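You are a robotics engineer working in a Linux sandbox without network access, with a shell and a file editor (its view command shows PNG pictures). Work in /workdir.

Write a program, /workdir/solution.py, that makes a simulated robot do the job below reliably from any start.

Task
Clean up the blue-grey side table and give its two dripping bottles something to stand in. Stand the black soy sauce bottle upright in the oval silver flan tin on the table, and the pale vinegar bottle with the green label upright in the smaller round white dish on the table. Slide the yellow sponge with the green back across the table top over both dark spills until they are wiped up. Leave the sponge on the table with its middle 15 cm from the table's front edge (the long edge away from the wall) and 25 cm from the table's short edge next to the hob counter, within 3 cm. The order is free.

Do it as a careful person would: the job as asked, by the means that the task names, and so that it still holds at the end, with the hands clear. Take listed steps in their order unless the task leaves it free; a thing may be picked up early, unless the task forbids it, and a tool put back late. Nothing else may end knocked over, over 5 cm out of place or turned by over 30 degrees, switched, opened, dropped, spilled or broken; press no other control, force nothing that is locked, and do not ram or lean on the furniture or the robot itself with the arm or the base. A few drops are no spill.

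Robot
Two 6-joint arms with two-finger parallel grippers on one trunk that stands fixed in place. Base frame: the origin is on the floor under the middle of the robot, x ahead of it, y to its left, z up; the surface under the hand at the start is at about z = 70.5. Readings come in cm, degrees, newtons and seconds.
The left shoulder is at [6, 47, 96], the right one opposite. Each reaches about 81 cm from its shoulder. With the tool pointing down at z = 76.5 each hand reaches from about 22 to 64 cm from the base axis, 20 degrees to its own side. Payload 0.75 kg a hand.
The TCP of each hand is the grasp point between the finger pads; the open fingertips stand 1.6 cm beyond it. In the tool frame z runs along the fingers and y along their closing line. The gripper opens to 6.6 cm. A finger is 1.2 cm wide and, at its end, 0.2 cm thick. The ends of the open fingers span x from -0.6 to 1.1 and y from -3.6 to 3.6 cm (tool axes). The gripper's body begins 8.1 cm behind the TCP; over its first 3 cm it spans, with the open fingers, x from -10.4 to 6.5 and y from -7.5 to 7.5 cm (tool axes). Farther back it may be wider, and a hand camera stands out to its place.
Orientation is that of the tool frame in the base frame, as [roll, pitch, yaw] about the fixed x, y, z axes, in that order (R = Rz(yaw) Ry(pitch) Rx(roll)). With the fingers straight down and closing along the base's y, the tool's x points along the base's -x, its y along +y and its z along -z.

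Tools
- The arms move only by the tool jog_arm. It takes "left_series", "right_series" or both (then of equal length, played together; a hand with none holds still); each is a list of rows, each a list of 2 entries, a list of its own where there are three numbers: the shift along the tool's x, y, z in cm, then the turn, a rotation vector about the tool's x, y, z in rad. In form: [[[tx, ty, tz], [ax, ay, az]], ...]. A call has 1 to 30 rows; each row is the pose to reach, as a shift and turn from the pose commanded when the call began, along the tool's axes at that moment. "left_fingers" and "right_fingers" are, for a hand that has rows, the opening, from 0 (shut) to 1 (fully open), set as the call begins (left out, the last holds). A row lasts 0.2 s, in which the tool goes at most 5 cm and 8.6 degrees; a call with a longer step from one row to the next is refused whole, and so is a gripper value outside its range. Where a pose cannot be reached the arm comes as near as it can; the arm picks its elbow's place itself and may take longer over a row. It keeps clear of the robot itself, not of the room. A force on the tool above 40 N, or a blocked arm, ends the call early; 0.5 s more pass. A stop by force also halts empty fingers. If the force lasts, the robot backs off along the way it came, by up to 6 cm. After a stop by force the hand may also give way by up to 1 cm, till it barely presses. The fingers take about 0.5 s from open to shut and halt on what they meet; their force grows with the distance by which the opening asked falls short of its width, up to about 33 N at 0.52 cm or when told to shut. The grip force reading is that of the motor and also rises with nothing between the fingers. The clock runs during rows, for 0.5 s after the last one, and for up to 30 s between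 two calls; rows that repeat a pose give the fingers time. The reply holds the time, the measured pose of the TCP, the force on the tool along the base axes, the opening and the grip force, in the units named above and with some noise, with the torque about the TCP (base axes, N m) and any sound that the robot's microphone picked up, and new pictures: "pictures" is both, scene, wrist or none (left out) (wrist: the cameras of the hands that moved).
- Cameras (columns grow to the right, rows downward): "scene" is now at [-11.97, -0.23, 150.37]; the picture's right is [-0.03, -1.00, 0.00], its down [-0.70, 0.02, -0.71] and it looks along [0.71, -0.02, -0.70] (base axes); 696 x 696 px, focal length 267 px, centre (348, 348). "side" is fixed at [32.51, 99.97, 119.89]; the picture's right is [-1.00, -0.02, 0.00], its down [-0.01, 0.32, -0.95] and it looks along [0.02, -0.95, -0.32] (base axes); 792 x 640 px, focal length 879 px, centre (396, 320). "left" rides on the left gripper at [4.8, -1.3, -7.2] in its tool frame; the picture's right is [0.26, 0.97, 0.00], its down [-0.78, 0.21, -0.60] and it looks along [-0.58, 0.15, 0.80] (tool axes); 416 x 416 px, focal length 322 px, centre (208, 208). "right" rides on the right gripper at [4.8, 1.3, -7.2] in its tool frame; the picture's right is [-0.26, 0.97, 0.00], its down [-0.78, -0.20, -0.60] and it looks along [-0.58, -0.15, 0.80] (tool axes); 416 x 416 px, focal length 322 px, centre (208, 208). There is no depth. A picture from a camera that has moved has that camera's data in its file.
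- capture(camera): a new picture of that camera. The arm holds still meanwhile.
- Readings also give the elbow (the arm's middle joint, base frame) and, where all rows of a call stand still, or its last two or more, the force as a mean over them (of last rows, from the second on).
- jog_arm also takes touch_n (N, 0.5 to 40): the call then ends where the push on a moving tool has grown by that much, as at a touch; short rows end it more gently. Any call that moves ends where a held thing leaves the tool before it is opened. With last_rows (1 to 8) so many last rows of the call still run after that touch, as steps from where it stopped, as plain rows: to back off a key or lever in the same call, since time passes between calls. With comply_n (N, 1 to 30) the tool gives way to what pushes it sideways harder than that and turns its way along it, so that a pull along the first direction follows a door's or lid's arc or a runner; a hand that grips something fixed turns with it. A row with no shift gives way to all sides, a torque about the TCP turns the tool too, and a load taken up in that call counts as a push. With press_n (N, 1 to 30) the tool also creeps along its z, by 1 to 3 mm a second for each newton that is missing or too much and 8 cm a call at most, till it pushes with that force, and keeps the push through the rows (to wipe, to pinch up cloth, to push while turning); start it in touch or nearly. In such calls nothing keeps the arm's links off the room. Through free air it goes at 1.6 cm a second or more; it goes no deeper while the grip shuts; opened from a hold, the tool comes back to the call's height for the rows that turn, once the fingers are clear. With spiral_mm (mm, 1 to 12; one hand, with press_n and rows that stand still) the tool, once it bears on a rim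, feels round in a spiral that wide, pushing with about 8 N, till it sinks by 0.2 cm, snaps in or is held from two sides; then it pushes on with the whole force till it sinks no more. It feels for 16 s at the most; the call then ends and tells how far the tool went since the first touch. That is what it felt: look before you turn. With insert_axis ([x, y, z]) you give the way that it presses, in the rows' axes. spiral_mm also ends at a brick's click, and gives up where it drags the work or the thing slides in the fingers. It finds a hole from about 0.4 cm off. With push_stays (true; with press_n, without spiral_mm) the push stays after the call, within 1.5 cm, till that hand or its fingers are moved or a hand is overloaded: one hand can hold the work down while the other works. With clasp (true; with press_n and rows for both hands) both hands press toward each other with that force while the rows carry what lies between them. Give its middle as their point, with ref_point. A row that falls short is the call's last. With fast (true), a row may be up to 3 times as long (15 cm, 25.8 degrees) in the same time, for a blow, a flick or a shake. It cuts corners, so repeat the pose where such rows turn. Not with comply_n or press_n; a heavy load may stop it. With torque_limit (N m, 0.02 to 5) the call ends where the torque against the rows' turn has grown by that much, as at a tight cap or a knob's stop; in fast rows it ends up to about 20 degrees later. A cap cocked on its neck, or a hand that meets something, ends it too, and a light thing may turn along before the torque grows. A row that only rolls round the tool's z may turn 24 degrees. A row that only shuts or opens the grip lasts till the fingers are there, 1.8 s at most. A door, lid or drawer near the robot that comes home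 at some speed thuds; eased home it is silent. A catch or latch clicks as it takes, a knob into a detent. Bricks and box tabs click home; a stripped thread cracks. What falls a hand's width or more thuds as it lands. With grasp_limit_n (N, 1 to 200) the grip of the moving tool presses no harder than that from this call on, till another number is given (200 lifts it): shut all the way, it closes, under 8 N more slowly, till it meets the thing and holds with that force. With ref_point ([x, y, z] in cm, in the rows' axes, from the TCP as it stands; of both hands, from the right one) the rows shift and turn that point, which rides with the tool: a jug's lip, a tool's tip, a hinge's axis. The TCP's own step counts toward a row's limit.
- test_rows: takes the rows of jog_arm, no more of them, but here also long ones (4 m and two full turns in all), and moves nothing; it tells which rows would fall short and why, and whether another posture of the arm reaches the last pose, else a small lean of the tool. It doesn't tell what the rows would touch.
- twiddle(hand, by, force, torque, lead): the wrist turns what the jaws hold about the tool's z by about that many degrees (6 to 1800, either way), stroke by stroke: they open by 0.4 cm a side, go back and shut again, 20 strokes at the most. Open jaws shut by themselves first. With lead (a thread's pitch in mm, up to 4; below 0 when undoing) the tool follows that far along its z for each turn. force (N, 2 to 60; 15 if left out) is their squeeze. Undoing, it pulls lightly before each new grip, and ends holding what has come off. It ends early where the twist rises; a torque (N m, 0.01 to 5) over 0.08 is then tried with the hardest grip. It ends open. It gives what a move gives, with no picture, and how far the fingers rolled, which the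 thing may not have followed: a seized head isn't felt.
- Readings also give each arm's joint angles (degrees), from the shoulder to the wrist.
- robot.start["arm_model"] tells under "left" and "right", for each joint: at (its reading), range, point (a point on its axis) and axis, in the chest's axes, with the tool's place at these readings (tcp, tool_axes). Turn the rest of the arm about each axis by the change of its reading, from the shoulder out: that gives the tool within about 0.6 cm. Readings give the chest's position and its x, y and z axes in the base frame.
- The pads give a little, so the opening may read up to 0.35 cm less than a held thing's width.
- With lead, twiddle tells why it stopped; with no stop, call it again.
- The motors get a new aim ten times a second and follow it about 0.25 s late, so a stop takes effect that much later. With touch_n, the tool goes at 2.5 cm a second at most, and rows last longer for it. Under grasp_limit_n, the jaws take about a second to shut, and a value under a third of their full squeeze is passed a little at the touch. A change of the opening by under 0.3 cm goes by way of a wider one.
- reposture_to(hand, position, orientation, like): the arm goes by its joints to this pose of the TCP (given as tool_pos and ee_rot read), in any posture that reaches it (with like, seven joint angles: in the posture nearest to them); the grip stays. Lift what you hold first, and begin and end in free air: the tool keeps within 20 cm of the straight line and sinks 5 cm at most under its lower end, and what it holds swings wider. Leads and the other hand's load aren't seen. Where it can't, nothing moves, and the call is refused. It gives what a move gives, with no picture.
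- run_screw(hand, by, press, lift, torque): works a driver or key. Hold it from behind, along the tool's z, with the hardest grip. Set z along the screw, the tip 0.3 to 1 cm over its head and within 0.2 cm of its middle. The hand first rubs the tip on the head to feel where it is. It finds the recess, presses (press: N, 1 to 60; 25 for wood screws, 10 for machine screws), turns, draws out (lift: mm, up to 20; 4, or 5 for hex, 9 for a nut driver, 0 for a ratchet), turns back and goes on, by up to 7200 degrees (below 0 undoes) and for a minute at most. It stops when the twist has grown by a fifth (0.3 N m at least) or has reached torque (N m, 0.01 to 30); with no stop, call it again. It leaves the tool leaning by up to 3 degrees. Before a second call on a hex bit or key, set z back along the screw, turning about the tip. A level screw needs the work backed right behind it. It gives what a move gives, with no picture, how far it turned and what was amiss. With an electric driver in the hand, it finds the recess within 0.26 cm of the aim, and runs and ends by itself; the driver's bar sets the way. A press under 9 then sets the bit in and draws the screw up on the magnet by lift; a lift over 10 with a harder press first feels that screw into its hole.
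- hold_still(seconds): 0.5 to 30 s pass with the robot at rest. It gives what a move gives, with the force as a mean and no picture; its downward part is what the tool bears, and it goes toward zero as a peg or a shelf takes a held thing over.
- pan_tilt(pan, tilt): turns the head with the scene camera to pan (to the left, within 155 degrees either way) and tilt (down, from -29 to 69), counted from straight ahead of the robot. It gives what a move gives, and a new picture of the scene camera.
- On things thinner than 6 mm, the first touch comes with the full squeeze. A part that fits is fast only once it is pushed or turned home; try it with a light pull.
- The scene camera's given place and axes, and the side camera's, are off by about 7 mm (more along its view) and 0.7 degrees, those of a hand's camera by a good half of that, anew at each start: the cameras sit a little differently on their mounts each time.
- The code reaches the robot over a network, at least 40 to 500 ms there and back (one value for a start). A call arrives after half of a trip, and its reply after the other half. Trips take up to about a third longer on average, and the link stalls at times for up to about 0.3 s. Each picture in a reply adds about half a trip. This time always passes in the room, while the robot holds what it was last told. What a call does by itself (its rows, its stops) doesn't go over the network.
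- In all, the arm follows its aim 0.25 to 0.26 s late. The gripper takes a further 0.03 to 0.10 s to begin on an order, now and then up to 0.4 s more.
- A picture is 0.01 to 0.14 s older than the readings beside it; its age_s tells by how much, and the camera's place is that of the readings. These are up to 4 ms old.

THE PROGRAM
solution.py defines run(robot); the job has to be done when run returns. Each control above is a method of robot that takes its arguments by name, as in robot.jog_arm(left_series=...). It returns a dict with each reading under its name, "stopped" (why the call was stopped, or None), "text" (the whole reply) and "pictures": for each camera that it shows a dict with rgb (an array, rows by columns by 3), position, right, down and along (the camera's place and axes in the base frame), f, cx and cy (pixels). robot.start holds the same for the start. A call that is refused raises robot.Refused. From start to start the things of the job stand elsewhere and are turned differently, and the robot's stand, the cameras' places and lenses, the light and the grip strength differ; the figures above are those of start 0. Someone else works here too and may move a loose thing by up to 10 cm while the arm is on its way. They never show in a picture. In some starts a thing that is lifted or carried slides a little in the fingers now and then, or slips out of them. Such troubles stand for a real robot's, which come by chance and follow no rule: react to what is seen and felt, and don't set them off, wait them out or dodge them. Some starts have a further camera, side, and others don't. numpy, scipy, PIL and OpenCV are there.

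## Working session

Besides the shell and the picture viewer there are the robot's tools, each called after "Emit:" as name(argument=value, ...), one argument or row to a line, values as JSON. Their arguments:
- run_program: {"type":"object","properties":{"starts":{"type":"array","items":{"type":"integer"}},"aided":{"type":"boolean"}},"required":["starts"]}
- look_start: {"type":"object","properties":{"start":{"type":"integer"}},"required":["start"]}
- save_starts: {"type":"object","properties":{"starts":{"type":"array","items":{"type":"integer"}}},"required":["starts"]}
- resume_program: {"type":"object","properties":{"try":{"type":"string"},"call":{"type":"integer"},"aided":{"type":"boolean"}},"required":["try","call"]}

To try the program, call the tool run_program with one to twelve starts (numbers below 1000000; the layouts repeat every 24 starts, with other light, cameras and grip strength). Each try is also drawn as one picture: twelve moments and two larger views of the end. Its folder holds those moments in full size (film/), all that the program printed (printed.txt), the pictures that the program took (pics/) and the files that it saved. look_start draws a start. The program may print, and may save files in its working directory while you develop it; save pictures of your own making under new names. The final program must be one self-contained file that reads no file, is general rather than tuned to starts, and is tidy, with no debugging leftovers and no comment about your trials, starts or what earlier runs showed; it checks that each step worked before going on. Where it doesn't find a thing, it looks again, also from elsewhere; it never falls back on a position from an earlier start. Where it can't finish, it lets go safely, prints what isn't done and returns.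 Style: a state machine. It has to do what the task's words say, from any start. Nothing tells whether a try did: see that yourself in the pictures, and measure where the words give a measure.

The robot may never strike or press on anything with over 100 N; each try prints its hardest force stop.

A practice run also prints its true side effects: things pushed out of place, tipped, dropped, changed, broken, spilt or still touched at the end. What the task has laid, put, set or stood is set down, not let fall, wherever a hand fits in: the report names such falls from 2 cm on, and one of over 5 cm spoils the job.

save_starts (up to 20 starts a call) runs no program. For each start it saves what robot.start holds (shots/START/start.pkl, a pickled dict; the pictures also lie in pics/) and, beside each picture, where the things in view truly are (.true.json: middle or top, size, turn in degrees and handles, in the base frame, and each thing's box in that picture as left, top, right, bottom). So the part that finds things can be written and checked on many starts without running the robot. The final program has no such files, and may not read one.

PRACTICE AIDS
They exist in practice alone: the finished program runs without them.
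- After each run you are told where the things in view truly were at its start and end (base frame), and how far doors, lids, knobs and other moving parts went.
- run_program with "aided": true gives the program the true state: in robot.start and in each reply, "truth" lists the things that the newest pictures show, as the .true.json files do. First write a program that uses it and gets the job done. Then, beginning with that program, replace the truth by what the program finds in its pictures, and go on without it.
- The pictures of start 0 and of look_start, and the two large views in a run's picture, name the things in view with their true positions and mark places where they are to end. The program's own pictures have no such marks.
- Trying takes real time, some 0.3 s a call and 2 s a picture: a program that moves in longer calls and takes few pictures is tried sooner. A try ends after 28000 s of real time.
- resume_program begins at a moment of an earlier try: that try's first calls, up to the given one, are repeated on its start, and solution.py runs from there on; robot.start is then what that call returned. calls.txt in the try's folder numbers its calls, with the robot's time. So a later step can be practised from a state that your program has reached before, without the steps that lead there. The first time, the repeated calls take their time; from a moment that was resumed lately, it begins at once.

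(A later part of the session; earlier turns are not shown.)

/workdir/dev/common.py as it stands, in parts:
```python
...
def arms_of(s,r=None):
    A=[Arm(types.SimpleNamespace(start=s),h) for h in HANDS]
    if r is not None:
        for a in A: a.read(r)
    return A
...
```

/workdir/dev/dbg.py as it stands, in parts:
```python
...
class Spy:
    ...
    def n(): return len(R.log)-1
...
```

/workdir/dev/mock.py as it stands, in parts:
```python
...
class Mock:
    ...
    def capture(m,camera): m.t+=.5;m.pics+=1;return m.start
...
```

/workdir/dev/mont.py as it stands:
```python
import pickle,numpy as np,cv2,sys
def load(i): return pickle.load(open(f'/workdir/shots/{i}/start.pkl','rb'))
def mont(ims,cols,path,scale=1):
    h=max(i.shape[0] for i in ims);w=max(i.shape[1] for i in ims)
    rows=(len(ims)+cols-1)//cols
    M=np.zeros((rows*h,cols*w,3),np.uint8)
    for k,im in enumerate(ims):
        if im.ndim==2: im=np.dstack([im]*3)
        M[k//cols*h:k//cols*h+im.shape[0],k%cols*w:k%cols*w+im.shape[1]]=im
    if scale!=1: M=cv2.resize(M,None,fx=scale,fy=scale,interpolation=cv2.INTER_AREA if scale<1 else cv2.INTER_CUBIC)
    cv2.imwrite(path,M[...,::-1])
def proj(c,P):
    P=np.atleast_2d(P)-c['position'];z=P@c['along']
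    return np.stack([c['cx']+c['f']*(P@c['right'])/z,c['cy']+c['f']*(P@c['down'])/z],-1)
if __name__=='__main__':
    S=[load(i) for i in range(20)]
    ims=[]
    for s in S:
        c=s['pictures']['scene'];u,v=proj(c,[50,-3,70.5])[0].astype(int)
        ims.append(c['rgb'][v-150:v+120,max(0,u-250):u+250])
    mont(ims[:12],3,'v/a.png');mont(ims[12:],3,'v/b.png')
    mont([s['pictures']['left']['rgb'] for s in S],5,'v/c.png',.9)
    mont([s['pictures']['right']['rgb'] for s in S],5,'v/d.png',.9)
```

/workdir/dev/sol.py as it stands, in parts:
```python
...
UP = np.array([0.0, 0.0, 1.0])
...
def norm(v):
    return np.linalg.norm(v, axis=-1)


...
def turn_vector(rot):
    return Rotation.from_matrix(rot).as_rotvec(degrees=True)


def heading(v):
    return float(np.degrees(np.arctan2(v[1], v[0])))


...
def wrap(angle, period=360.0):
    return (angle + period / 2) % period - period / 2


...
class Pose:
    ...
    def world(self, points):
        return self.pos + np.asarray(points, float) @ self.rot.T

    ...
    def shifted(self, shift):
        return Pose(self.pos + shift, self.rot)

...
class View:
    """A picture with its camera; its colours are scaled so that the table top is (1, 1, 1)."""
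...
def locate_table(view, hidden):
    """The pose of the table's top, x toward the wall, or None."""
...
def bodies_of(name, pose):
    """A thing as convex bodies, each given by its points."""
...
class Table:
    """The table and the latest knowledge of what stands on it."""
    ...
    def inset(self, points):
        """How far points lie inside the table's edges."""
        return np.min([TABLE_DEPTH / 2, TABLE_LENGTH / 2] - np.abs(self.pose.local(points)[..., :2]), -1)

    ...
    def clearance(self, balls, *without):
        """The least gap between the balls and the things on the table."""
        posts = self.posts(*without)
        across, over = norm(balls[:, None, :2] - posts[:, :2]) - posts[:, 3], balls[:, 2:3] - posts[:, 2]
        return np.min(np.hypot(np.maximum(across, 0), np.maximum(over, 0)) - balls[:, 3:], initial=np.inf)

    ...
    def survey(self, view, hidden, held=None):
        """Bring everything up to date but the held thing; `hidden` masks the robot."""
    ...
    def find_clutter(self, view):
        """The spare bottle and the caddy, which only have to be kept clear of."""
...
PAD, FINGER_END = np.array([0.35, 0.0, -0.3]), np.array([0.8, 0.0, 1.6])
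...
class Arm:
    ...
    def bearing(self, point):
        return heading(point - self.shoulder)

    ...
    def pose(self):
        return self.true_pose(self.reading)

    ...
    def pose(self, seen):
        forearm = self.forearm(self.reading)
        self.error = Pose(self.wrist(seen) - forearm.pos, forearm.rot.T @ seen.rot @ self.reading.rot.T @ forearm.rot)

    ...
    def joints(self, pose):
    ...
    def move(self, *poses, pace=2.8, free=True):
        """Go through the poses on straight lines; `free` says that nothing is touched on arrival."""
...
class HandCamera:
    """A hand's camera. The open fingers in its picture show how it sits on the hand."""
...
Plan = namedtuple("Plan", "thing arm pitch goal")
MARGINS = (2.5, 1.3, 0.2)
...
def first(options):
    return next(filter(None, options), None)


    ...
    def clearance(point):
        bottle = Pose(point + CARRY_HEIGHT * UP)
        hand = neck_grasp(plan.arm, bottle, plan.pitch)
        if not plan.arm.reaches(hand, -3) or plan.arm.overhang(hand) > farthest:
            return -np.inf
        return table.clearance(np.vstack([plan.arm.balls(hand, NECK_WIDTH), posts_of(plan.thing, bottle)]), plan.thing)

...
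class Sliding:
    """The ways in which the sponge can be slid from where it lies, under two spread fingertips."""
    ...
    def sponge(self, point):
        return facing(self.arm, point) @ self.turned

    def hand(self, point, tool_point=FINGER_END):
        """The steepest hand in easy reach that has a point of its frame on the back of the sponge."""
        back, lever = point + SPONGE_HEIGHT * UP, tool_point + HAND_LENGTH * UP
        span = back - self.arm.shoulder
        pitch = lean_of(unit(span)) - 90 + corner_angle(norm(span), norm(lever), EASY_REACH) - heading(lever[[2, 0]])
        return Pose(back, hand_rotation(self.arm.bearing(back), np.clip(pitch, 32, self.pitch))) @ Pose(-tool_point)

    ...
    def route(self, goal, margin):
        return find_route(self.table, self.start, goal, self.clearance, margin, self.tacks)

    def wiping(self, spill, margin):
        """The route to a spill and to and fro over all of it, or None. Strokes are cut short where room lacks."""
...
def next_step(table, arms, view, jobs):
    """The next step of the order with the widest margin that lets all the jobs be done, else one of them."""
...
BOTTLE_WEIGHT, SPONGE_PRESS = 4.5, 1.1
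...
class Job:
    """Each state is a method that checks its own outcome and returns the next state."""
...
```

View /workdir/v/a.png

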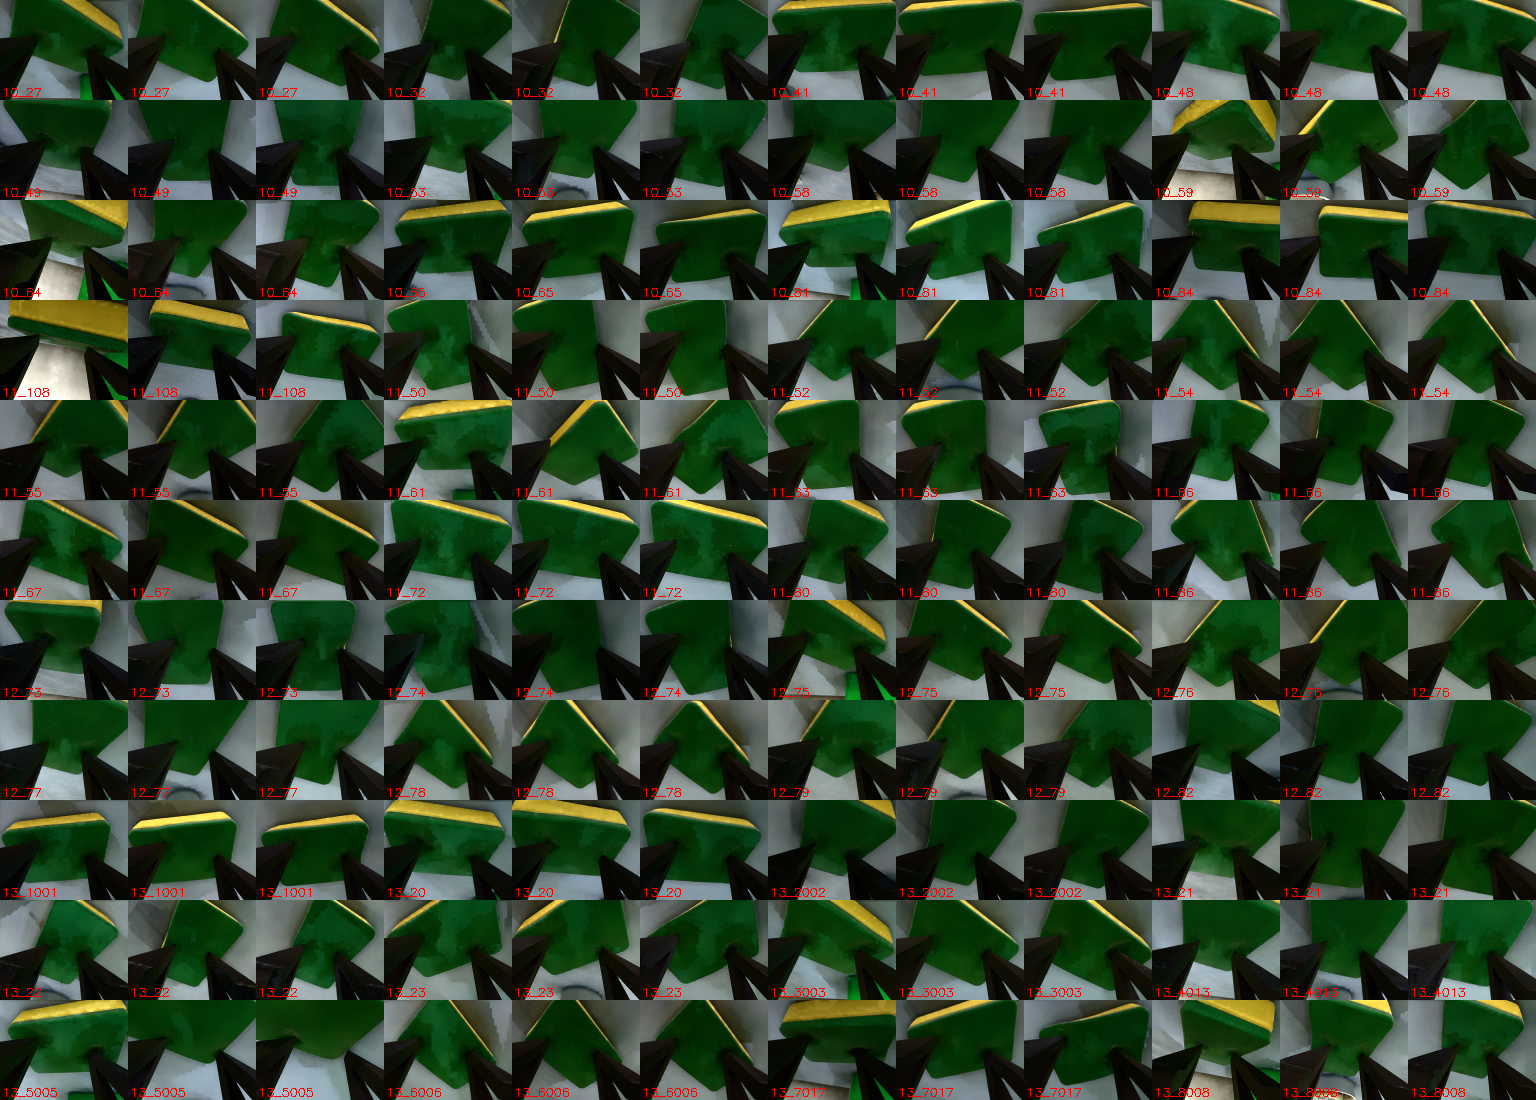

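```bash
cd /workdir/dev; cat dbg.py | head -60; ls ../runs/011_start61 ../runs/013_start5005/film; cat > t44.py <<'E'
from common import *
d='/workdir/runs/013_start5005/pics/'
def V(n):
    f=d+n+'.png';im=cv2.imread(f)[...,::-1].astype(np.float32);j=json.load(open(f[:-4]+'.json'));return View(dict(j,rgb=im))
v=V('006_scene');h=np.zeros(v.shape,bool);tb=Table(locate_table(v,h));tb.find_clutter(v);tb.survey(v,h)
v=V('038_scene');tb.survey(v,h)
A=arms_of(load(13))
plan=next_step(tb,A,v,['sponge','vinegar']);print(plan.thing,plan.pitch)
s=Sliding(tb,plan);print(s.spread,s.turned.yaw)
r=first(s.wiping(tb.spills[0],m) for m in MARGINS)
for p in [s.start]+r: print(p,plan.arm.joints(s.hand(p)),round(s.clearance(p),1),round(tb.inset(p),1))
E
python t44.py
```

```text
# ================= development only
import pickle as _pickle, time as _time, traceback as _tb
np.set_printoptions(precision=2,suppress=True,linewidth=250)
class Spy:
    def __init__(s,robot):
        s._r=robot;s.start=robot.start;s.Refused=robot.Refused;s.log=[('start',{},robot.start)];s.last=robot.start;s.notes=[]
    def __getattr__(s,name):
        def call(**k):
            r=getattr(s._r,name)(**k);s.log.append((name,k,r))
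            if 'time_s' in r: s.last=r
            if 'out of reach' in r['text']: print('   !!',len(s.log)-1,[l[60:] for l in r['text'].split('\n') if 'out of reach' in l])
            return r
        return call
def _pp(p): return (p.pos.copy(),p.rot.copy())
def run(robot):
    R=Spy(robot);t0=_time.time();G=globals()
    def wrapm(cls,name,after,before=None):
        f=getattr(cls,name)
        def g(self,*a,**k):
            if before: before(self,*a,**k)
            try: return f(self,*a,**k)
            finally: after(self,*a,**k)
        setattr(cls,name,g)
    def n(): return len(R.log)-1
    def mv(a,*p,**k): print('  ',n(),a.name[0],'t',R.last['time_s'],'at',a.pose.pos,'miss',a.pose.pos-p[-1].pos,turn_vector(a.pose.rot@p[-1].rot.T).round(1),'F',R.last[a.name+'_force'],'w',a.width,a.squeeze,'j',np.array(a.angles)[4:])
    wrapm(Arm,'move',mv)
    wrapm(Arm,'grip',lambda a,o:print('  ',n(),'grip',round(o,2),a.width,a.squeeze,a.pose.pos))
    def st(name):
        def before(j): print('==',name,n(),'t',R.last['time_s'],'real %.0f'%(_time.time()-t0))
        def after(j):
            if name=='choose' and j.plan: print('   plan',j.plan.thing,j.plan.arm.name,j.plan.pitch,j.plan.goal)
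        wrapm(Job,name,after,before)
    for s in State:
        if s is not State.DONE: st(s.name.lower())
    def sv(t,view,hidden,held=None):
        print('  ',n(),'survey',*['%s %s%s'%(k,p.pos[:2].round(1),' z%.1f lean %.1f'%(p.pos[2]-TABLE_Z,lean_of(p.rot[:,2])) if k in VESSEL_OF else ' %.0f'%p.yaw if k in('sponge','tin') else '') for k,p in sorted(t.things.items())],{k:round(v,2) for k,v in t.rim_seen.items()},'mark',t.mark[:2].round(1),[(s.mean(0)[:2].round(1).tolist(),len(s)//16) for s in t.spills])
        R.notes.append(('survey',n(),_pp(view.camera),_pp(t.pose),{k:_pp(p) for k,p in t.things.items()},list(t.spills),list(t.wiped),np.packbits(hidden),held))
    wrapm(Table,'survey',sv)
    wrapm(Table,'inspect_spills',lambda t,v,h:print('   spills left',len(t.spills),'film',[round(float(film_contrast(v,s)),2) for s in t.spills+t.wiped]))
    fo=G['fit_outline'];last=[]
    def spyfit(view,outline,*a,**k):
        f=fo(view,outline,*a,**k);who=[x.name for x in _tb.extract_stack(limit=6)]
        if 'survey' not in who and 'g' not in who[-2:] and {'sight','held_cap'}&set(who) or 'watch_bottle' in who and 'survey' not in who and 'g' not in who[who.index('watch_bottle'):]:
            print('  ',n(),'fit',who[-2],'%.2f %.2f'%f[1:],f.pose.pos,turn_vector(f.pose.rot@a[0].rot.T).round(1),'from',a[0].pos)
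            R.notes.append(('fit',n(),_pp(view.camera),getattr(outline,'func',outline).__name__,getattr(outline,'args',()),_pp(f.pose)))
        return f
    G['fit_outline']=spyfit
    wrapm(HandCamera,'sight',lambda c,*a:print('      error',c.arm.error.pos,turn_vector(c.arm.error.rot).round(1),'mount %.2f'%c.support))
    wrapm(Job,'slide',lambda j,*a:print('      true sponge',[(o['centre'],o['top_z']) for o in R.last.get('truth') or [] if o['name']=='sponge']))
    wrapm(Job,'measure_hold',lambda j:print('      cap in hand',j.hold.world(CAP_LEVEL*UP),'foot',j.plan.arm.pose.world(j.hold.pos)-TABLE_Z*UP))
    try: Job(R).run()
    finally:
        print(' '*2600)
        print('real %.0f cpu %.0f'%(_time.time()-t0,_time.process_time()))
        _pickle.dump(R.log,open('log.pkl','wb'));_pickle.dump(R.notes,open('notes.pkl','wb'))
../runs/011_start61:
calls.txt
film
film.png
log.pkl
notes.pkl
pics
printed.txt
solution.py

../runs/013_start5005/film:
00_0s.png
01_14s.png
02_23s.png
03_38s.png
04_50s.png
05_65s.png
06_78s.png
07_94s.png
08_109s.png
09_120s.png
10_128s.png
11_142s.png
sponge 90
5.0 120.19299630334899
[53.64 17.49 70.5 ] [-31.8   59.12  65.36   0.    39.95  -0.  ] 8.1 27.3
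[38.61  1.09 70.5 ] [-54.64  59.2   65.36   0.    39.07  -0.  ] 11.0 12.3
[30.88 -3.52 70.5 ] [-63.81  59.2   65.36   0.    39.07   0.  ] 11.2 4.6
[37.79  2.46 70.5 ] [-54.51  58.81  65.36   0.    43.8    0.  ] 11.2 11.5
[30.98  0.27 70.5 ] [-61.9   58.55  65.36   0.    48.69  -0.  ] 12.6 4.7
[36.16  5.21 70.5 ] [-54.21  58.46  65.36   0.    52.67  -0.  ] 11.8 9.9
[31.32  2.33 70.5 ] [-60.48  58.45  65.36   0.    53.16   0.  ] 13.6 5.0
[37.39  3.15 70.5 ] [-54.44  58.67  65.36   0.    46.08  -0.  ] 11.3 11.1
```

```bash
cd /workdir; grep -n -A28 "PRESS_SPONGE" runs/011_start61/printed.txt | cut -c1-220 | head -60
```

```text
(no output)
```

```bash
cd /workdir; grep -n -A32 "== press_sponge" runs/011_start61/printed.txt | grep -v " fit " | cut -c1-220 | head -40; cd dev; python - <<'E'
from common import *
ims=[]
for f in ['05_65s','06_78s','07_94s']:
    im=cv2.imread('/workdir/runs/013_start5005/film/'+f+'.png')[...,::-1];print(im.shape)
    k=im.shape[0]/696
    c=np.clip(im[int(270*k):int(450*k),int(150*k):int(410*k)]*1.9,0,255).astype(np.uint8)
    ims.append(cv2.resize(c,(650,450),interpolation=cv2.INTER_CUBIC))
mont(ims,2,'/workdir/v/a.png',1)
E
```

```text
75:== press_sponge 34 t 46.2 real 186
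76-   35 l t 49.9 at [ 48.53  21.09 102.49] miss [ 0.02  0.2  -0.01] [ 0.4 -0.1 -0.2] F [-18.0, 11.7, -9.2] w 6.59 0.2 j [-0.4 89.1 -0.4]
77-   36 survey caddy [74.8 24.8] dish [ 58.4 -29.4] soy [56.8 -9.8] z0.4 lean 2.6 spare bottle [ 63.6 -39.3] sponge [54.1 17.5] 87 tin [ 56.1 -10. ] 84 vinegar [ 36.1 -23.8] z0.0 lean 0.5 {'tin': 0.77, 'dish': 0.81} mar
78-   37 l t 53.2 at [50.17 19.65 83.22] miss [-0.25 -0.07 -0.16] [-0.2  0.2  0.2] F [0.8, -0.3, 5.1] w 6.59 0.1 j [ 0.3 60.3  0.2]
79-   38 survey caddy [74.8 24.8] dish [ 58.4 -29.4] soy [56.8 -9.8] z0.4 lean 2.6 spare bottle [ 63.6 -39.3] sponge [54.1 17.5] 86 tin [ 56.1 -10. ] 84 vinegar [ 36.1 -23.8] z0.0 lean 0.5 {'tin': 0.77, 'dish': 0.81} mar
84-      error [ 0.46  0.21 -0.08] [-3.1  0.1 -3. ] mount 0.98
85-   40 grip 0.76 5.0 0.1 [50.63 19.91 83.11]
86-   41 l t 57.8 at [54.43 17.31 76.59] miss [ 0.09 -0.   -0.07] [0.1 0.2 0.4] F [-10.9, 7.3, 5.4] w 5.0 0.1 j [-0.4 40.2  1. ]
87-   42 l t 59.4 at [54.52 17.09 74.91] miss [ 0.18 -0.22  0.55] [-0.3 -0.3 -0.3] F [0.3, 0.7, 7.4] w 5.0 0.0 j [ 0.1 37.6  0.1]
88-      true sponge []
89-== wipe 43 t 59.4 real 235
90-   45 l t 72.1 at [38.34  2.8  74.96] miss [ 0.2  -0.32  0.65] [-0.9 -0.4 -0.3] F [-1.7, 1.0, 6.2] w 5.0 0.1 j [ 0.3 44.8 -0.1]
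91-      true sponge []
92-   48 l t 84.3 at [38.86 17.18 74.46] miss [-0.27 -0.34  0.26] [-0.3 -0.2 -0.7] F [-14.0, 8.2, 7.2] w 4.97 0.0 j [ 0.1 43.9  0.3]
93-      true sponge []
94-   50 l t 86.9 at [45.64 24.36 74.54] miss [ 0.03 -0.28  0.34] [-0.3 -0.2 -0.2] F [-13.8, 4.5, 6.7] w 4.97 0.1 j [ 0.3 45.9  0.2]
95-      true sponge []
96-   spills left 1 film [0.16, 0.06]
97-== wipe 52 t 86.9 real 425
98-   54 l t 98.7 at [38.97 17.27 74.43] miss [-0.16 -0.25  0.23] [-0.3 -0.2 -0.5] F [-12.6, 8.0, 6.3] w 4.97 0.1 j [ 0.1 43.9  0.3]
99-      true sponge []
100-   56 l t 101.3 at [45.45 24.28 74.57] miss [-0.16 -0.36  0.37] [-0.6 -0.4 -0.3] F [-13.2, 5.6, 6.4] w 4.97 0.1 j [ 0.5 45.3  0.3]
101-      true sponge []
102-   spills left 0 film [0.01, 0.03]
103-== place_sponge 58 t 101.3 real 515
104-   59 l t 103.7 at [43.22 19.82 74.47] miss [0.22 0.24 0.27] [ 0.  -0.1 -0.3] F [-3.6, 7.0, 5.6] w 5.04 1.1 j [-0.1 46.7  0. ]
105-      true sponge []
106-   61 l t 105.7 at [43.36 19.94 78.44] miss [ 0.12  0.11 -0.  ] [-0.3  0.3 -0.2] F [-1.8, 1.0, -8.4] w 5.0 0.1 j [ 0.3 52.1 -0.8]
107-== look 61 t 105.7 real 536
--
113:== press_sponge 64 t 112.3 real 553
114-   65 l t 115.8 at [ 41.23  22.43 102.42] miss [-0.13  0.   -0.08] [-0.   0.1  0.1] F [-13.2, 9.9, -7.0] w 6.59 0.1 j [ 0.1 87.7  0.1]
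115-   66 survey caddy [75.  24.8] dish [ 58.4 -29.4] soy [56.8 -9.8] z0.4 lean 2.6 spare bottle [ 63.6 -39.3] sponge [44.3 20.4] 118 tin [ 56.1 -10. ] 84 vinegar [ 36.1 -23.8] z0.0 lean 0.5 {'tin': 0.77, 'dish': 0.81} m
116-   67 l t 119.1 at [41.5  22.65 83.68] miss [ 0.14  0.22 -0.02] [ 0.1 -0.1  0.1] F [3.5, -1.6, 6.4] w 6.59 0.1 j [-0.1 55.8 -0.1]
117-   68 survey caddy [75.  24.8] dish [ 58.4 -29.4] soy [56.9 -9.9] z0.4 lean 2.7 spare bottle [ 63.6 -39.3] sponge [44.3 20.4] 118 tin [ 56.1 -10. ] 84 vinegar [ 36.1 -23.9] z0.0 lean 0.5 {'tin': 0.77, 'dish': 0.81} m
122-      error [ 0.55  0.42 -0.12] [-2.3 -0.2 -3.3] mount 0.98
123-   70 grip 0.59 3.89 0.0 [41.93 23.04 83.51]
124-   71 l t 123.8 at [44.75 20.05 76.52] miss [-0.14  0.08  0.02] [0.2 0.2 0.2] F [-10.8, 9.4, 5.0] w 3.89 0.1 j [ 0.  51.7  1. ]
125-   72 l t 125.4 at [45.05 19.83 74.58] miss [ 0.16 -0.14  0.38] [-0.2 -0.2  0. ] F [-8.8, 6.8, 8.7] w 3.89 0.3 j [ 0.  49.   0.7]
126-      true sponge []
(400, 640, 3)
(400, 640, 3)
(400, 640, 3)
```

View /workdir/v/a.png

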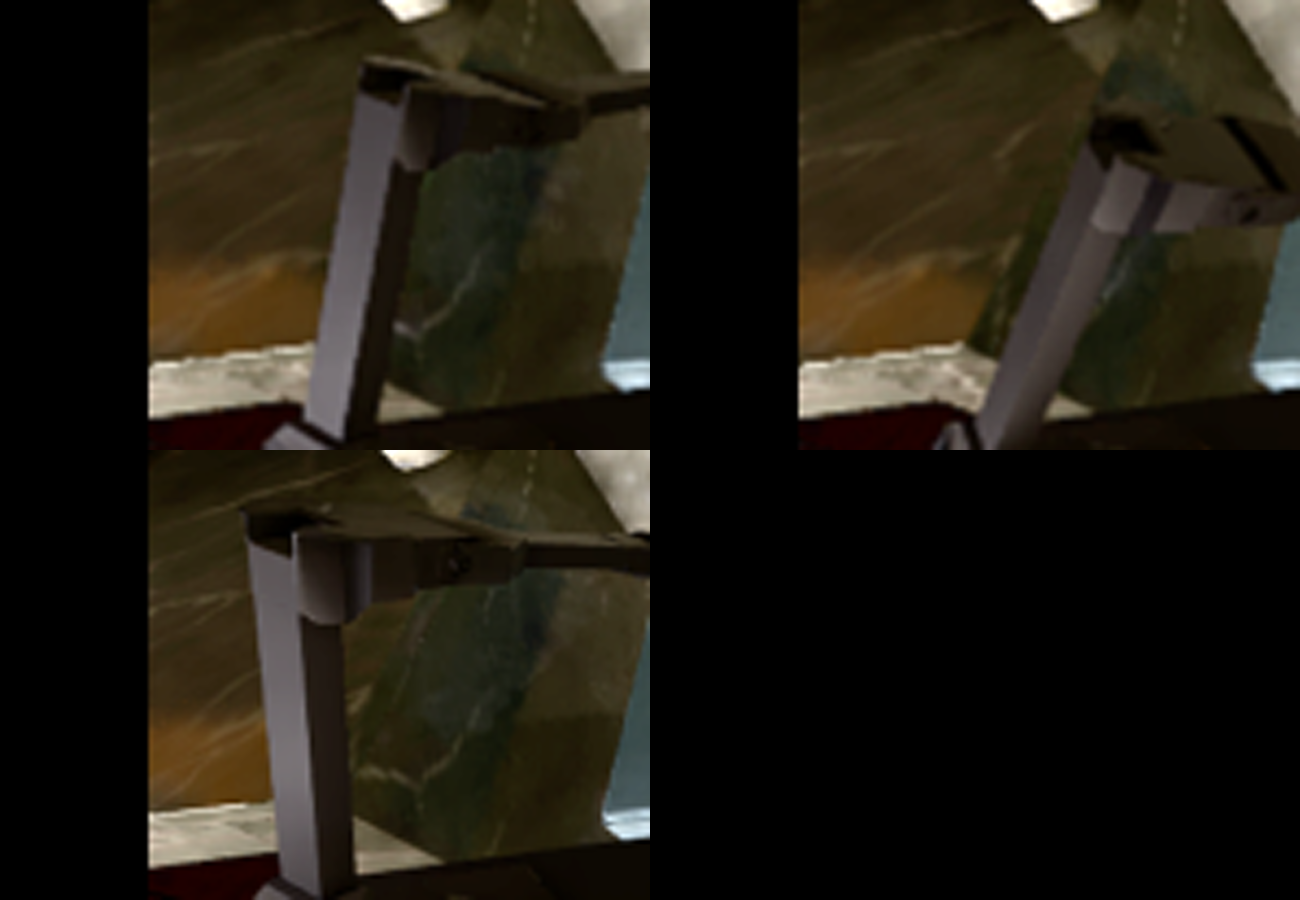

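```bash
cd /workdir/dev; cat > t45.py <<'E'
from common import *
A=arms_of(load(13))
for d in sorted(glob.glob('/workdir/runs/01[01]*'),key=lambda d:int(d.split('start')[-1])%24):
    N=[n for n in pickle.load(open(d+'/notes.pkl','rb')) if n[0]=='survey' and len(n[5])==2 and 'sponge' in n[4]][-1]
    tb=Table(Pose(*N[3]));tb.things={k:Pose(*p) for k,p in N[4].items()};tb.spills=N[5]
    s=Sliding(tb,Plan('sponge',A[0],90,tb.mark));out=[]
    for sp in tb.spills:
        r=first(s.wiping(sp,m) for m in MARGINS)
        if r: out.append((round(float(tb.inset(sp.mean(0))),1),round(float(min(tb.inset(bodies_of('sponge',s.sponge(p))[0]).min() for p in r)),1)))
    print(d[-11:],int(d.split('start')[-1])%24,'spill inset, corner inset',out,'turned %.0f'%wrap(s.turned.yaw,180),round(s.spread,1))
E
python t45.py; cat build.sh; cat fake.py | head -20
```

```text
011_start72 0 spill inset, corner inset [(7.0, -1.1), (8.0, -1.0)] turned -89 5.0
010_start48 0 spill inset, corner inset [(6.9, -1.0), (8.0, -1.0)] turned 88 5.0
010_start49 1 spill inset, corner inset [(6.3, -0.8), (7.4, -0.6)] turned 23 3.6
011_start50 2 spill inset, corner inset [(7.0, -1.1), (8.1, -0.8)] turned 33 4.3
010_start27 3 spill inset, corner inset [(7.0, -0.7), (8.1, -1.0)] turned 71 5.0
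011_start52 4 spill inset, corner inset [(6.9, 0.9), (8.1, 0.1)] turned -29 4.0
010_start53 5 spill inset, corner inset [(6.8, -0.6), (7.7, -0.7)] turned 4 3.4
011_start54 6 spill inset, corner inset [(7.0, -0.3), (8.1, -0.7)] turned 60 5.0
011_start55 7 spill inset, corner inset [(6.7, 0.8), (7.7, 0.1)] turned -20 3.5
011_start80 8 spill inset, corner inset [(7.4, -0.6), (8.3, -0.9)] turned -9 3.4
010_start32 8 spill inset, corner inset [(7.1, -0.5), (8.1, -1.0)] turned -11 3.4
010_start81 9 spill inset, corner inset [(6.7, 0.3), (7.8, 1.0)] turned -55 5.0
010_start58 10 spill inset, corner inset [(6.8, -0.2), (7.8, -0.4)] turned -3 3.4
010_start59 11 spill inset, corner inset [(7.4, 1.2), (8.3, 0.2)] turned -36 4.6
11_start108 12 spill inset, corner inset [(6.6, -0.9), (7.5, -0.8)] turned -83 5.0
010_start84 12 spill inset, corner inset [(6.7, -1.0), (7.6, -0.7)] turned -83 5.0
011_start61 13 spill inset, corner inset [(6.9, -0.5), (7.9, -0.2)] turned -62 5.0
011_start86 14 spill inset, corner inset [(8.1, -0.2), (7.1, -0.4)] turned 51 5.0
011_start63 15 spill inset, corner inset [(6.7, -0.9), (7.8, -0.5)] turned 28 4.0
010_start64 16 spill inset, corner inset [(6.9, -0.9), (8.0, -1.0)] turned 1 3.4
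010_start41 17 spill inset, corner inset [(7.1, -0.8), (8.1, -0.3)] turned -70 5.0
010_start65 17 spill inset, corner inset [(7.2, -0.7), (8.2, -0.5)] turned -68 5.0
011_start66 18 spill inset, corner inset [(6.9, 0.0), (8.0, -0.6)] turned -9 3.4
011_start67 19 spill inset, corner inset [(7.8, -0.8), (8.7, -0.8)] turned 84 5.0
cat /workdir/parts/*.py > /workdir/dev/sol.py
[ "$1" = dbg ] && cat /workdir/dev/sol.py /workdir/dev/dbg.py > /workdir/solution.py
[ "$1" = final ] && cp /workdir/dev/sol.py /workdir/solution.py
true

_run=run
def run(robot):
    rng=np.random.default_rng(int(abs(robot.start['pictures']['scene']['f'])*10));done=set()
    def elsewhere(tb,n,ok):
        for _ in range(200):
            q=tb.things[n].shifted(turn(rng.uniform(0,360)*UP)[:,0]*rng.uniform(3,10));b=posts_of(n,q);b[:,2]=70.5
            if tb.inset(q.pos)>6 and tb.clearance(b,n)>2 and ok(q):
                print('FAKE: belief of',n,'shifted by',(q.pos-tb.things[n].pos)[:2]);tb.things[n]=q;return
    ap=Job.approach
    def approach(j,pose):
        n=j.plan.thing
        if n not in done: done.add(n);elsewhere(j.table,n,lambda q:True)
        return ap(j,pose)
    Job.approach=approach
    wb=Job.watch_bottle
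    def watch_bottle(j):
        r=wb(j);v=VESSEL_OF[j.plan.thing]
        if v not in done and v in j.table.things:
            done.add(v);elsewhere(j.table,v,lambda q:j.plan.arm.reaches(neck_grasp(j.plan.arm,Pose(q.pos+4.5*UP),j.plan.pitch)))
```

```bash
cd /workdir; sh dev/build.sh; cat dev/sol.py > solution.py; cat >> solution.py <<'E'

np.set_printoptions(precision=2,suppress=True,linewidth=250)
class Stop(BaseException): pass
def run(robot):
    cnt=[0]
    def slide(j,sl,route):
        a=j.plan.arm
        pts=[p for s,e in zip([sl.start]+route,route) for p in np.linspace(s,e,int(norm(e-s)/6)+2)[1:]] if cnt[0]==0 else [*np.linspace(sl.start,route[0],4)[1:],*route[1:]]
        for p in pts:
            a.move(sl.hand(p).shifted(-SPONGE_PRESS*UP),pace=1.3,free=False)
            r=robot.capture(camera='left')
            for o in r['truth']:
                if o['name']=='sponge':
                    c=np.array(o['corners'])[:,:2];e=max([c[1]-c[0],c[2]-c[1]],key=norm)
                    print(p[:2],'tip',a.pose.world(FINGER_END),'sponge',o['centre'],o['top_z'],'rel yaw %.0f'%wrap(heading(e)-a.bearing(p),180),'j',np.array(a.angles))
        j.table.things['sponge']=sl.sponge(route[-1]);cnt[0]+=1
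        print('error',a.error.pos)
        if cnt[0]==2: raise Stop
    Job.slide=slide
    sg=HandCamera.sight
    def sight(c,*a):
        r=sg(c,*a);print('sight error',c.arm.error.pos,turn_vector(c.arm.error.rot),'y axis',c.arm.pose.rot[:,1]);return r
    HandCamera.sight=sight
    try: Job(robot).run()
    except Stop: pass
E
```

```text
(no output)
```

Emit:
run_program(
  starts=[5005],
  aided=true,
)

```text
start 5005: the program ran to its end; ended at 89 s after 60 calls; force stops 0; side effects: sponge is still touched; picture: runs/014_start5005/film.png
truly, at the start (base frame, cm): soy sauce bottle middle [44.8, -7.3, 81.5], turned -86.0 degrees; flan mould middle [56.9, -10.2, 72.3], turned -94.0 degrees; cane vinegar bottle middle [36.6, -24.4, 81.5], turned 14.0 degrees; dipping dish middle [59.4, -29.9, 71.7], turned -28.0 degrees; sponge middle [54.1, 17.5, 72.1]; side table top top [58.0, -10.0, 70.5], turned 180.0 degrees
truly, at the end (base frame, cm): soy sauce bottle middle [56.8, -10.1, 81.9], turned -95.0 degrees; flan mould middle [56.9, -10.2, 72.3], turned -94.0 degrees; cane vinegar bottle middle [36.6, -24.4, 81.5], turned 14.0 degrees; dipping dish middle [59.4, -29.9, 71.7], turned -28.0 degrees; sponge middle [37.2, 2.4, 72.1]; side table top top [58.0, -10.0, 70.5], turned 180.0 degrees; utensil caddy middle [75.0, 25.0, 79.0], turned 180.0 degrees
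sight error [-0.04  1.07  0.64] [-0.03  0.   -0.52] y axis [-0.72  0.69 -0.02]
sight error [-0.78  1.25  0.99] [-0.03  0.    0.5 ] y axis [-0.7   0.72  0.02]
sight error [-0.85  1.33  0.81] [-0.03  0.    0.35] y axis [-0.7   0.71 -0.  ]
sight error [ 0.29  0.04 -0.15] [-3.77  0.66 -3.24] y axis [ 0.45  0.89 -0.03]
[53.64 17.49] tip [53.72 17.48 72.98] sponge [54.1, 17.5, 72.1] 73.7 rel yaw -60 j [32.  48.4  0.  76.9 -0.1 39.1  0.5]
error [ 0.29  0.04 -0.15]
[48.63 12.03] tip [49.21 12.15 73.01] sponge [49.7, 12.2, 72.1] 73.7 rel yaw -59 j [39.1 48.3  0.  76.6  0.1 41.3 -0.1]
[43.63  6.57] tip [44.14  6.72 72.95] sponge [44.7, 6.7, 72.1] 73.7 rel yaw -58 j [46.8 48.4  0.  76.7 -0.1 41.2  0.6]
[38.62  1.11] tip [39.09  1.18 72.86] sponge [39.6, 1.1, 72.1] 73.7 rel yaw -58 j [54.4 48.8  0.  76.6  0.1 38.  -0.2]
[30.89 -3.49] tip [31.33 -3.55 72.98] sponge [31.8, -3.8, 72.1] 73.7 rel yaw -58 j [63.7 48.8  0.  76.4  0.  38.1  0.3]
[37.8   2.49] tip [37.61  2.02 73.11] sponge [37.8, 1.6, 72.1] 73.7 rel yaw -60 j [55.  48.   0.  77.   0.5 42.3  0. ]
[30.99  0.29] tip [31.56  0.21 72.91] sponge [32.0, -0.2, 72.1] 73.8 rel yaw -59 j [61.7 48.2  0.  76.4 -0.2 47.6  0. ]
[36.16  5.24] tip [36.13  4.83 73.11] sponge [36.3, 4.3, 72.1] 73.7 rel yaw -59 j [54.6 47.7  0.  76.7  0.4 51.6  0.3]
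[30.75  2.01] tip [31.37  2.16 72.89] sponge [31.8, 1.8, 72.1] 73.7 rel yaw -59 j [60.9 47.9  0.  76.8 -0.3 51.9  0. ]
[37.39  3.18] tip [37.06  2.77 72.86] sponge [37.2, 2.4, 72.1] 73.8 rel yaw -58 j [55.1 48.2  0.  76.6  0.3 45.2  1. ]
error [ 0.29  0.04 -0.15]
```

```bash
cd /workdir; cat > dev/exp5.py <<'E'

np.set_printoptions(precision=2,suppress=True,linewidth=250)
class Stop(BaseException): pass
def run(robot):
    cnt=[0]
    def slide(j,sl,route):
        a=j.plan.arm
        for pts in filter(None,[route[:1],route[1:]]):
            p=pts[-1]
            a.move(*(sl.hand(p).shifted(-SPONGE_PRESS*UP) for p in pts),pace=1.3,free=False)
            r=robot.capture(camera='left')
            for o in r['truth']:
                if o['name']=='sponge':
                    c=np.array(o['corners'])[:,:2];e=max([c[1]-c[0],c[2]-c[1]],key=norm)
                    print(p[:2],'tip',a.pose.world(FINGER_END),'sponge',o['centre'],o['top_z'],'rel yaw %.0f'%wrap(heading(e)-a.bearing(p),180),'j',np.array(a.angles))
        j.table.things['sponge']=sl.sponge(route[-1]);cnt[0]+=1
        if cnt[0]==2: raise Stop
    Job.slide=slide
    sg=HandCamera.sight
    def sight(c,*a):
        r=sg(c,*a)
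        if c.arm.name=='left': print('sight error',c.arm.error.pos,turn_vector(c.arm.error.rot),'y axis',c.arm.pose.rot[:,1])
        return r
    HandCamera.sight=sight
    try: Job(robot).run()
    except Stop: pass
E
cat dev/sol.py dev/exp5.py > solution.py
```

```text
(no output)
```

Emit:
run_program(
  starts=[5005,61,37],
  aided=true,
)

```text
start 5005: the program ran to its end; ended at 83 s after 50 calls; force stops 0; side effects: sponge is still touched; picture: runs/015_start5005/film.png
truly, at the start (base frame, cm): soy sauce bottle middle [44.8, -7.3, 81.5], turned -86.0 degrees; flan mould middle [56.9, -10.2, 72.3], turned -94.0 degrees; cane vinegar bottle middle [36.6, -24.4, 81.5], turned 14.0 degrees; dipping dish middle [59.4, -29.9, 71.7], turned -28.0 degrees; sponge middle [54.1, 17.5, 72.1]; side table top top [58.0, -10.0, 70.5], turned 180.0 degrees
truly, at the end (base frame, cm): soy sauce bottle middle [56.5, -10.2, 81.9], turned -95.0 degrees; flan mould middle [56.6, -10.2, 72.3], turned -94.0 degrees; cane vinegar bottle middle [36.6, -24.4, 81.5], turned 14.0 degrees; dipping dish middle [59.4, -29.9, 71.7], turned -28.0 degrees; sponge middle [36.5, 3.3, 72.1]; utensil caddy middle [75.0, 25.0, 79.0], turned 180.0 degrees
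sight error [ 0.32  0.15 -0.14] [-3.72  0.61 -3.33] y axis [ 0.46  0.89 -0.03]
[53.66 17.49] tip [53.86 17.36 72.98] sponge [54.1, 17.5, 72.1] 73.7 rel yaw -60 j [32.1 48.5  0.  77.   0.  38.3  0.1]
[38.63  1.09] tip [38.96  1.2  72.89] sponge [39.9, 1.0, 72.1] 73.8 rel yaw -47 j [54.6 48.9  0.  76.3 -0.2 38.4  0.3]
[37.4   3.15] tip [37.19  2.63 72.97] sponge [36.5, 3.3, 72.1] 73.9 rel yaw -88 j [55.1 48.1  0.  76.7  0.5 44.5  0. ]

start 61: the program ran to its end; ended at 73 s after 47 calls; force stops 0; side effects: sponge is still touched; picture: runs/015_start61/film.png
truly, at the start (base frame, cm): soy sauce bottle middle [44.8, -7.3, 81.5], turned -86.0 degrees; flan mould middle [56.9, -10.2, 72.3], turned -94.0 degrees; cane vinegar bottle middle [36.6, -24.4, 81.5], turned 14.0 degrees; dipping dish middle [59.4, -29.9, 71.7], turned -28.0 degrees; sponge middle [54.1, 17.5, 72.1]; fish sauce bottle middle [65.0, -40.0, 80.0], turned 180.0 degrees
truly, at the end (base frame, cm): soy sauce bottle middle [56.9, -9.9, 81.9], turned -95.0 degrees; flan mould middle [56.9, -10.2, 72.3], turned -94.0 degrees; cane vinegar bottle middle [36.6, -24.4, 81.5], turned 14.0 degrees; dipping dish middle [59.4, -29.9, 71.7], turned -28.0 degrees; sponge middle [37.0, 3.4, 72.1]; side table top top [58.0, -10.0, 70.5], turned 180.0 degrees; utensil caddy middle [75.0, 25.0, 79.0], turned 180.0 degrees
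sight error [ 0.49  0.37 -0.09] [-2.74  0.09 -3.05] y axis [ 0.47  0.88 -0.03]
[54.08 17.48] tip [54.23 17.43 73.  ] sponge [54.1, 17.4, 72.1] 73.7 rel yaw -60 j [32.  48.6  0.  77.   0.3 37.6  0.3]
[39.07  1.49] tip [39.47  1.52 72.96] sponge [39.7, 1.4, 72.1] 73.7 rel yaw -60 j [54.4 49.   0.  76.1 -0.5 38.4  0.7]
[37.82  3.53] tip [37.72  3.14 73.2 ] sponge [37.0, 3.4, 72.1] 73.7 rel yaw -78 j [54.6 48.1  0.  76.2  0.4 45.4  0.4]

start 37: the program ran to its end; ended at 81 s after 51 calls; force stops 0; side effects: sponge is still touched; picture: runs/015_start37/film.png
truly, at the start (base frame, cm): soy sauce bottle middle [44.8, -7.3, 81.5], turned -86.0 degrees; flan mould middle [56.9, -10.2, 72.3], turned -94.0 degrees; cane vinegar bottle middle [36.6, -24.4, 81.5], turned 14.0 degrees; dipping dish middle [59.4, -29.9, 71.7], turned -28.0 degrees; sponge middle [54.1, 17.5, 72.1]; side table top top [58.0, -10.0, 70.5], turned 180.0 degrees
truly, at the end (base frame, cm): soy sauce bottle middle [57.1, -9.9, 81.9], turned -96.0 degrees; flan mould middle [56.9, -10.2, 72.3], turned -94.0 degrees; cane vinegar bottle middle [36.6, -24.4, 81.5], turned 14.0 degrees; dipping dish middle [59.4, -29.9, 71.7], turned -28.0 degrees; sponge middle [36.2, 3.9, 72.2]; utensil caddy middle [75.0, 25.0, 79.0], turned 180.0 degrees
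sight error [ 0.46  0.1  -0.07] [-3.53  0.54 -2.88] y axis [ 0.46  0.89 -0.01]
[53.88 17.52] tip [54.19 17.34 73.08] sponge [54.2, 17.4, 72.1] 73.8 rel yaw -60 j [32.  48.4  0.  77.1 -0.2 37.9  0. ]
[39.    1.29] tip [39.41  1.23 73.05] sponge [39.9, 1.2, 72.1] 73.7 rel yaw -57 j [54.4 48.6  0.  76.9 -0.3 37.4  0.9]
[37.76  3.34] tip [37.78  2.96 73.12] sponge [36.2, 3.9, 72.2] 74.0 rel yaw 81 j [54.7 48.   0.  76.7  0.  44.8  0.4]
```

```bash
cd /workdir; cat > dev/exp5.py <<'E'

np.set_printoptions(precision=2,suppress=True,linewidth=250)
class Stop(BaseException): pass
def run(robot):
    cnt=[0]
    def slide(j,sl,route):
        a=j.plan.arm
        def go(pts,press=SPONGE_PRESS,pace=1.3): a.move(*(sl.hand(p).shifted(-press*UP) for p in pts),pace=pace,free=False)
        def tell(what,p):
            r=robot.capture(camera='left')
            for o in r['truth']:
                if o['name']=='sponge':
                    c=np.array(o['corners'])[:,:2];e=max([c[1]-c[0],c[2]-c[1]],key=norm)
                    print(what,'off',(o['centre']-a.pose.world(FINGER_END)),o['top_z'],'rel yaw %.0f'%wrap(heading(e)-a.bearing(p),180))
        if cnt[0]==0: go(route);tell('press',route[0])
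        else:
            go([sl.start,route[0]]);tell('first leg, full press',route[0])
            for k in range(2):
                for p in route: go([p])
                tell('single strokes',p)
            go(route,pace=0.7);tell('slow',p)
            go(route,press=1.6);tell('heavy',p)
            go(route,press=0.8);tell('light',p)
            go(route);tell('as before',p)
            raise Stop
        j.table.things['sponge']=sl.sponge(route[-1]);cnt[0]+=1
    Job.slide=slide
    try: Job(robot).run()
    except Stop: pass
E
cat dev/sol.py dev/exp5.py > solution.py
```

```text
(no output)
```

Emit:
run_program(
  starts=[5005,61,37,13],
  aided=true,
)

```text
start 5005: the program ran to its end; ended at 178 s after 91 calls; force stops 0; side effects: sponge tipped; sponge on the floor; sponge was dropped, not set down; picture: runs/016_start5005/film.png
truly, at the start (base frame, cm): soy sauce bottle middle [44.8, -7.3, 81.5], turned -86.0 degrees; flan mould middle [56.9, -10.2, 72.3], turned -94.0 degrees; cane vinegar bottle middle [36.6, -24.4, 81.5], turned 14.0 degrees; dipping dish middle [59.4, -29.9, 71.7], turned -28.0 degrees; sponge middle [54.1, 17.5, 72.1]; side table top top [58.0, -10.0, 70.5], turned 180.0 degrees
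truly, at the end (base frame, cm): soy sauce bottle middle [56.7, -10.1, 81.9], turned -97.0 degrees; flan mould middle [56.8, -10.2, 72.3], turned -94.0 degrees; cane vinegar bottle middle [36.6, -24.4, 81.5], turned 14.0 degrees; dipping dish middle [59.4, -29.9, 71.7], turned -28.0 degrees; sponge middle [52.9, 5.0, 3.2]; side table top top [58.0, -10.0, 70.5], turned 180.0 degrees; utensil caddy middle [75.0, 25.0, 79.0], turned 180.0 degrees
TAKE_BOTTLE: the right arm was stopped: stopped in row 6 (right hand): the held thing left the tool; the commanded pose is now the measured one
press off [ 0.34 -0.03 -0.89] 73.7 rel yaw -60
first leg, full press off [ 0.62 -0.17 -0.84] 73.7 rel yaw -57
single strokes off [ 0.32 -0.4  -0.75] 73.8 rel yaw -58
single strokes off [ 0.01 -0.44 -0.8 ] 73.7 rel yaw -61
slow off [-2.72  0.57 -0.71] 74.3 rel yaw 86
heavy off [ 15.59   1.78 -68.98] 6.5 rel yaw -79
light off [ 15.58   1.81 -69.81] 6.5 rel yaw -79
as before off [ 15.59   1.92 -69.55] 6.5 rel yaw -79

start 61: the program ran to its end; ended at 138 s after 74 calls; force stops 0; side effects: sponge is still touched; picture: runs/016_start61/film.png
truly, at the start (base frame, cm): soy sauce bottle middle [44.8, -7.3, 81.5], turned -86.0 degrees; flan mould middle [56.9, -10.2, 72.3], turned -94.0 degrees; cane vinegar bottle middle [36.6, -24.4, 81.5], turned 14.0 degrees; dipping dish middle [59.4, -29.9, 71.7], turned -28.0 degrees; sponge middle [54.1, 17.5, 72.1]; fish sauce bottle middle [65.0, -40.0, 80.0], turned 180.0 degrees
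truly, at the end (base frame, cm): soy sauce bottle middle [56.7, -10.1, 81.9], turned -94.0 degrees; flan mould middle [56.8, -10.2, 72.3], turned -94.0 degrees; cane vinegar bottle middle [36.6, -24.4, 81.5], turned 14.0 degrees; dipping dish middle [59.4, -29.9, 71.7], turned -28.0 degrees; sponge middle [35.9, 5.0, 72.3]; utensil caddy middle [75.0, 25.0, 79.0], turned 180.0 degrees
press off [-0.2   0.18 -1.02] 73.7 rel yaw -60
first leg, full press off [ 0.13  0.23 -0.87] 73.7 rel yaw -59
single strokes off [-0.29  0.   -0.97] 73.8 rel yaw -60
single strokes off [-0.38 -0.15 -0.86] 73.8 rel yaw -61
slow off [-0.29 -0.06 -1.06] 73.7 rel yaw -62
heavy off [-0.36 -0.01 -0.9 ] 73.8 rel yaw -63
light off [-1.7   0.96 -1.36] 73.7 rel yaw 87
as before off [-1.93  1.78 -0.87] 74.2 rel yaw 71

start 37: the program ran to its end; ended at 147 s after 77 calls; force stops 0; side effects: sponge on the floor; sponge was dropped, not set down; picture: runs/016_start37/film.png
truly, at the start (base frame, cm): soy sauce bottle middle [44.8, -7.3, 81.5], turned -86.0 degrees; flan mould middle [56.9, -10.2, 72.3], turned -94.0 degrees; cane vinegar bottle middle [36.6, -24.4, 81.5], turned 14.0 degrees; dipping dish middle [59.4, -29.9, 71.7], turned -28.0 degrees; sponge middle [54.1, 17.5, 72.1]; side table top top [58.0, -10.0, 70.5], turned 180.0 degrees
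truly, at the end (base frame, cm): soy sauce bottle middle [57.1, -10.0, 81.9], turned -96.0 degrees; flan mould middle [56.9, -10.2, 72.3], turned -94.0 degrees; cane vinegar bottle middle [36.6, -24.4, 81.5], turned 14.0 degrees; dipping dish middle [59.4, -29.9, 71.7], turned -28.0 degrees; sponge middle [53.2, 20.7, 1.6]; side table top top [58.0, -10.0, 70.5], turned 180.0 degrees; utensil caddy middle [75.0, 25.0, 79.0], turned 180.0 degrees
press off [ 0.02  0.14 -0.98] 73.7 rel yaw -60
first leg, full press off [ 0.2   0.07 -0.93] 73.7 rel yaw -59
single strokes off [-0.16 -0.18 -0.88] 73.8 rel yaw -59
single strokes off [-0.14 -0.16 -0.97] 73.7 rel yaw -60
slow off [-0.99  0.81 -1.  ] 73.8 rel yaw 87
heavy off [-1.25  1.01 -0.51] 74.5 rel yaw 85
light off [-1.96  1.1  -1.07] 74.0 rel yaw 86
as before off [ 15.54  17.56 -71.1 ] 3.2 rel yaw 76

start 13: the program ran to its end; ended at 167 s after 77 calls; force stops 0; side effects: sponge tipped; sponge on the floor; sponge was dropped, not set down; picture: runs/016_start13/film.png
truly, at the start (base frame, cm): soy sauce bottle middle [44.8, -7.3, 81.5], turned -86.0 degrees; flan mould middle [56.9, -10.2, 72.3], turned -94.0 degrees; cane vinegar bottle middle [36.6, -24.4, 81.5], turned 14.0 degrees; dipping dish middle [59.4, -29.9, 71.7], turned -28.0 degrees; sponge middle [54.1, 17.5, 72.1]; side table top top [58.0, -10.0, 70.5], turned 180.0 degrees; fish sauce bottle middle [65.0, -40.0, 80.0], turned 180.0 degrees
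truly, at the end (base frame, cm): soy sauce bottle middle [56.5, -10.2, 81.9], turned -95.0 degrees; flan mould middle [56.7, -10.2, 72.3], turned -94.0 degrees; cane vinegar bottle middle [36.6, -24.4, 81.5], turned 14.0 degrees; dipping dish middle [59.4, -29.9, 71.7], turned -28.0 degrees; sponge middle [69.3, -27.6, 3.2]; utensil caddy middle [75.0, 25.0, 79.0], turned 180.0 degrees
press off [-0.08 -0.66 -0.88] 73.8 rel yaw -60
first leg, full press off [ 0.46 -0.86 -0.73] 73.8 rel yaw -56
single strokes off [ 0.27 -1.35 -0.77] 73.8 rel yaw -50
single strokes off [ 0.4  -1.45 -0.8 ] 73.7 rel yaw -47
slow off [-0.5  -0.87 -1.06] 73.7 rel yaw -70
heavy off [-0.62 -0.83 -0.9 ] 73.8 rel yaw -70
light off [-2.72 -0.32 -1.37] 73.7 rel yaw 82
as before off [ 31.43 -31.2  -69.9 ] 6.5 rel yaw -12
```

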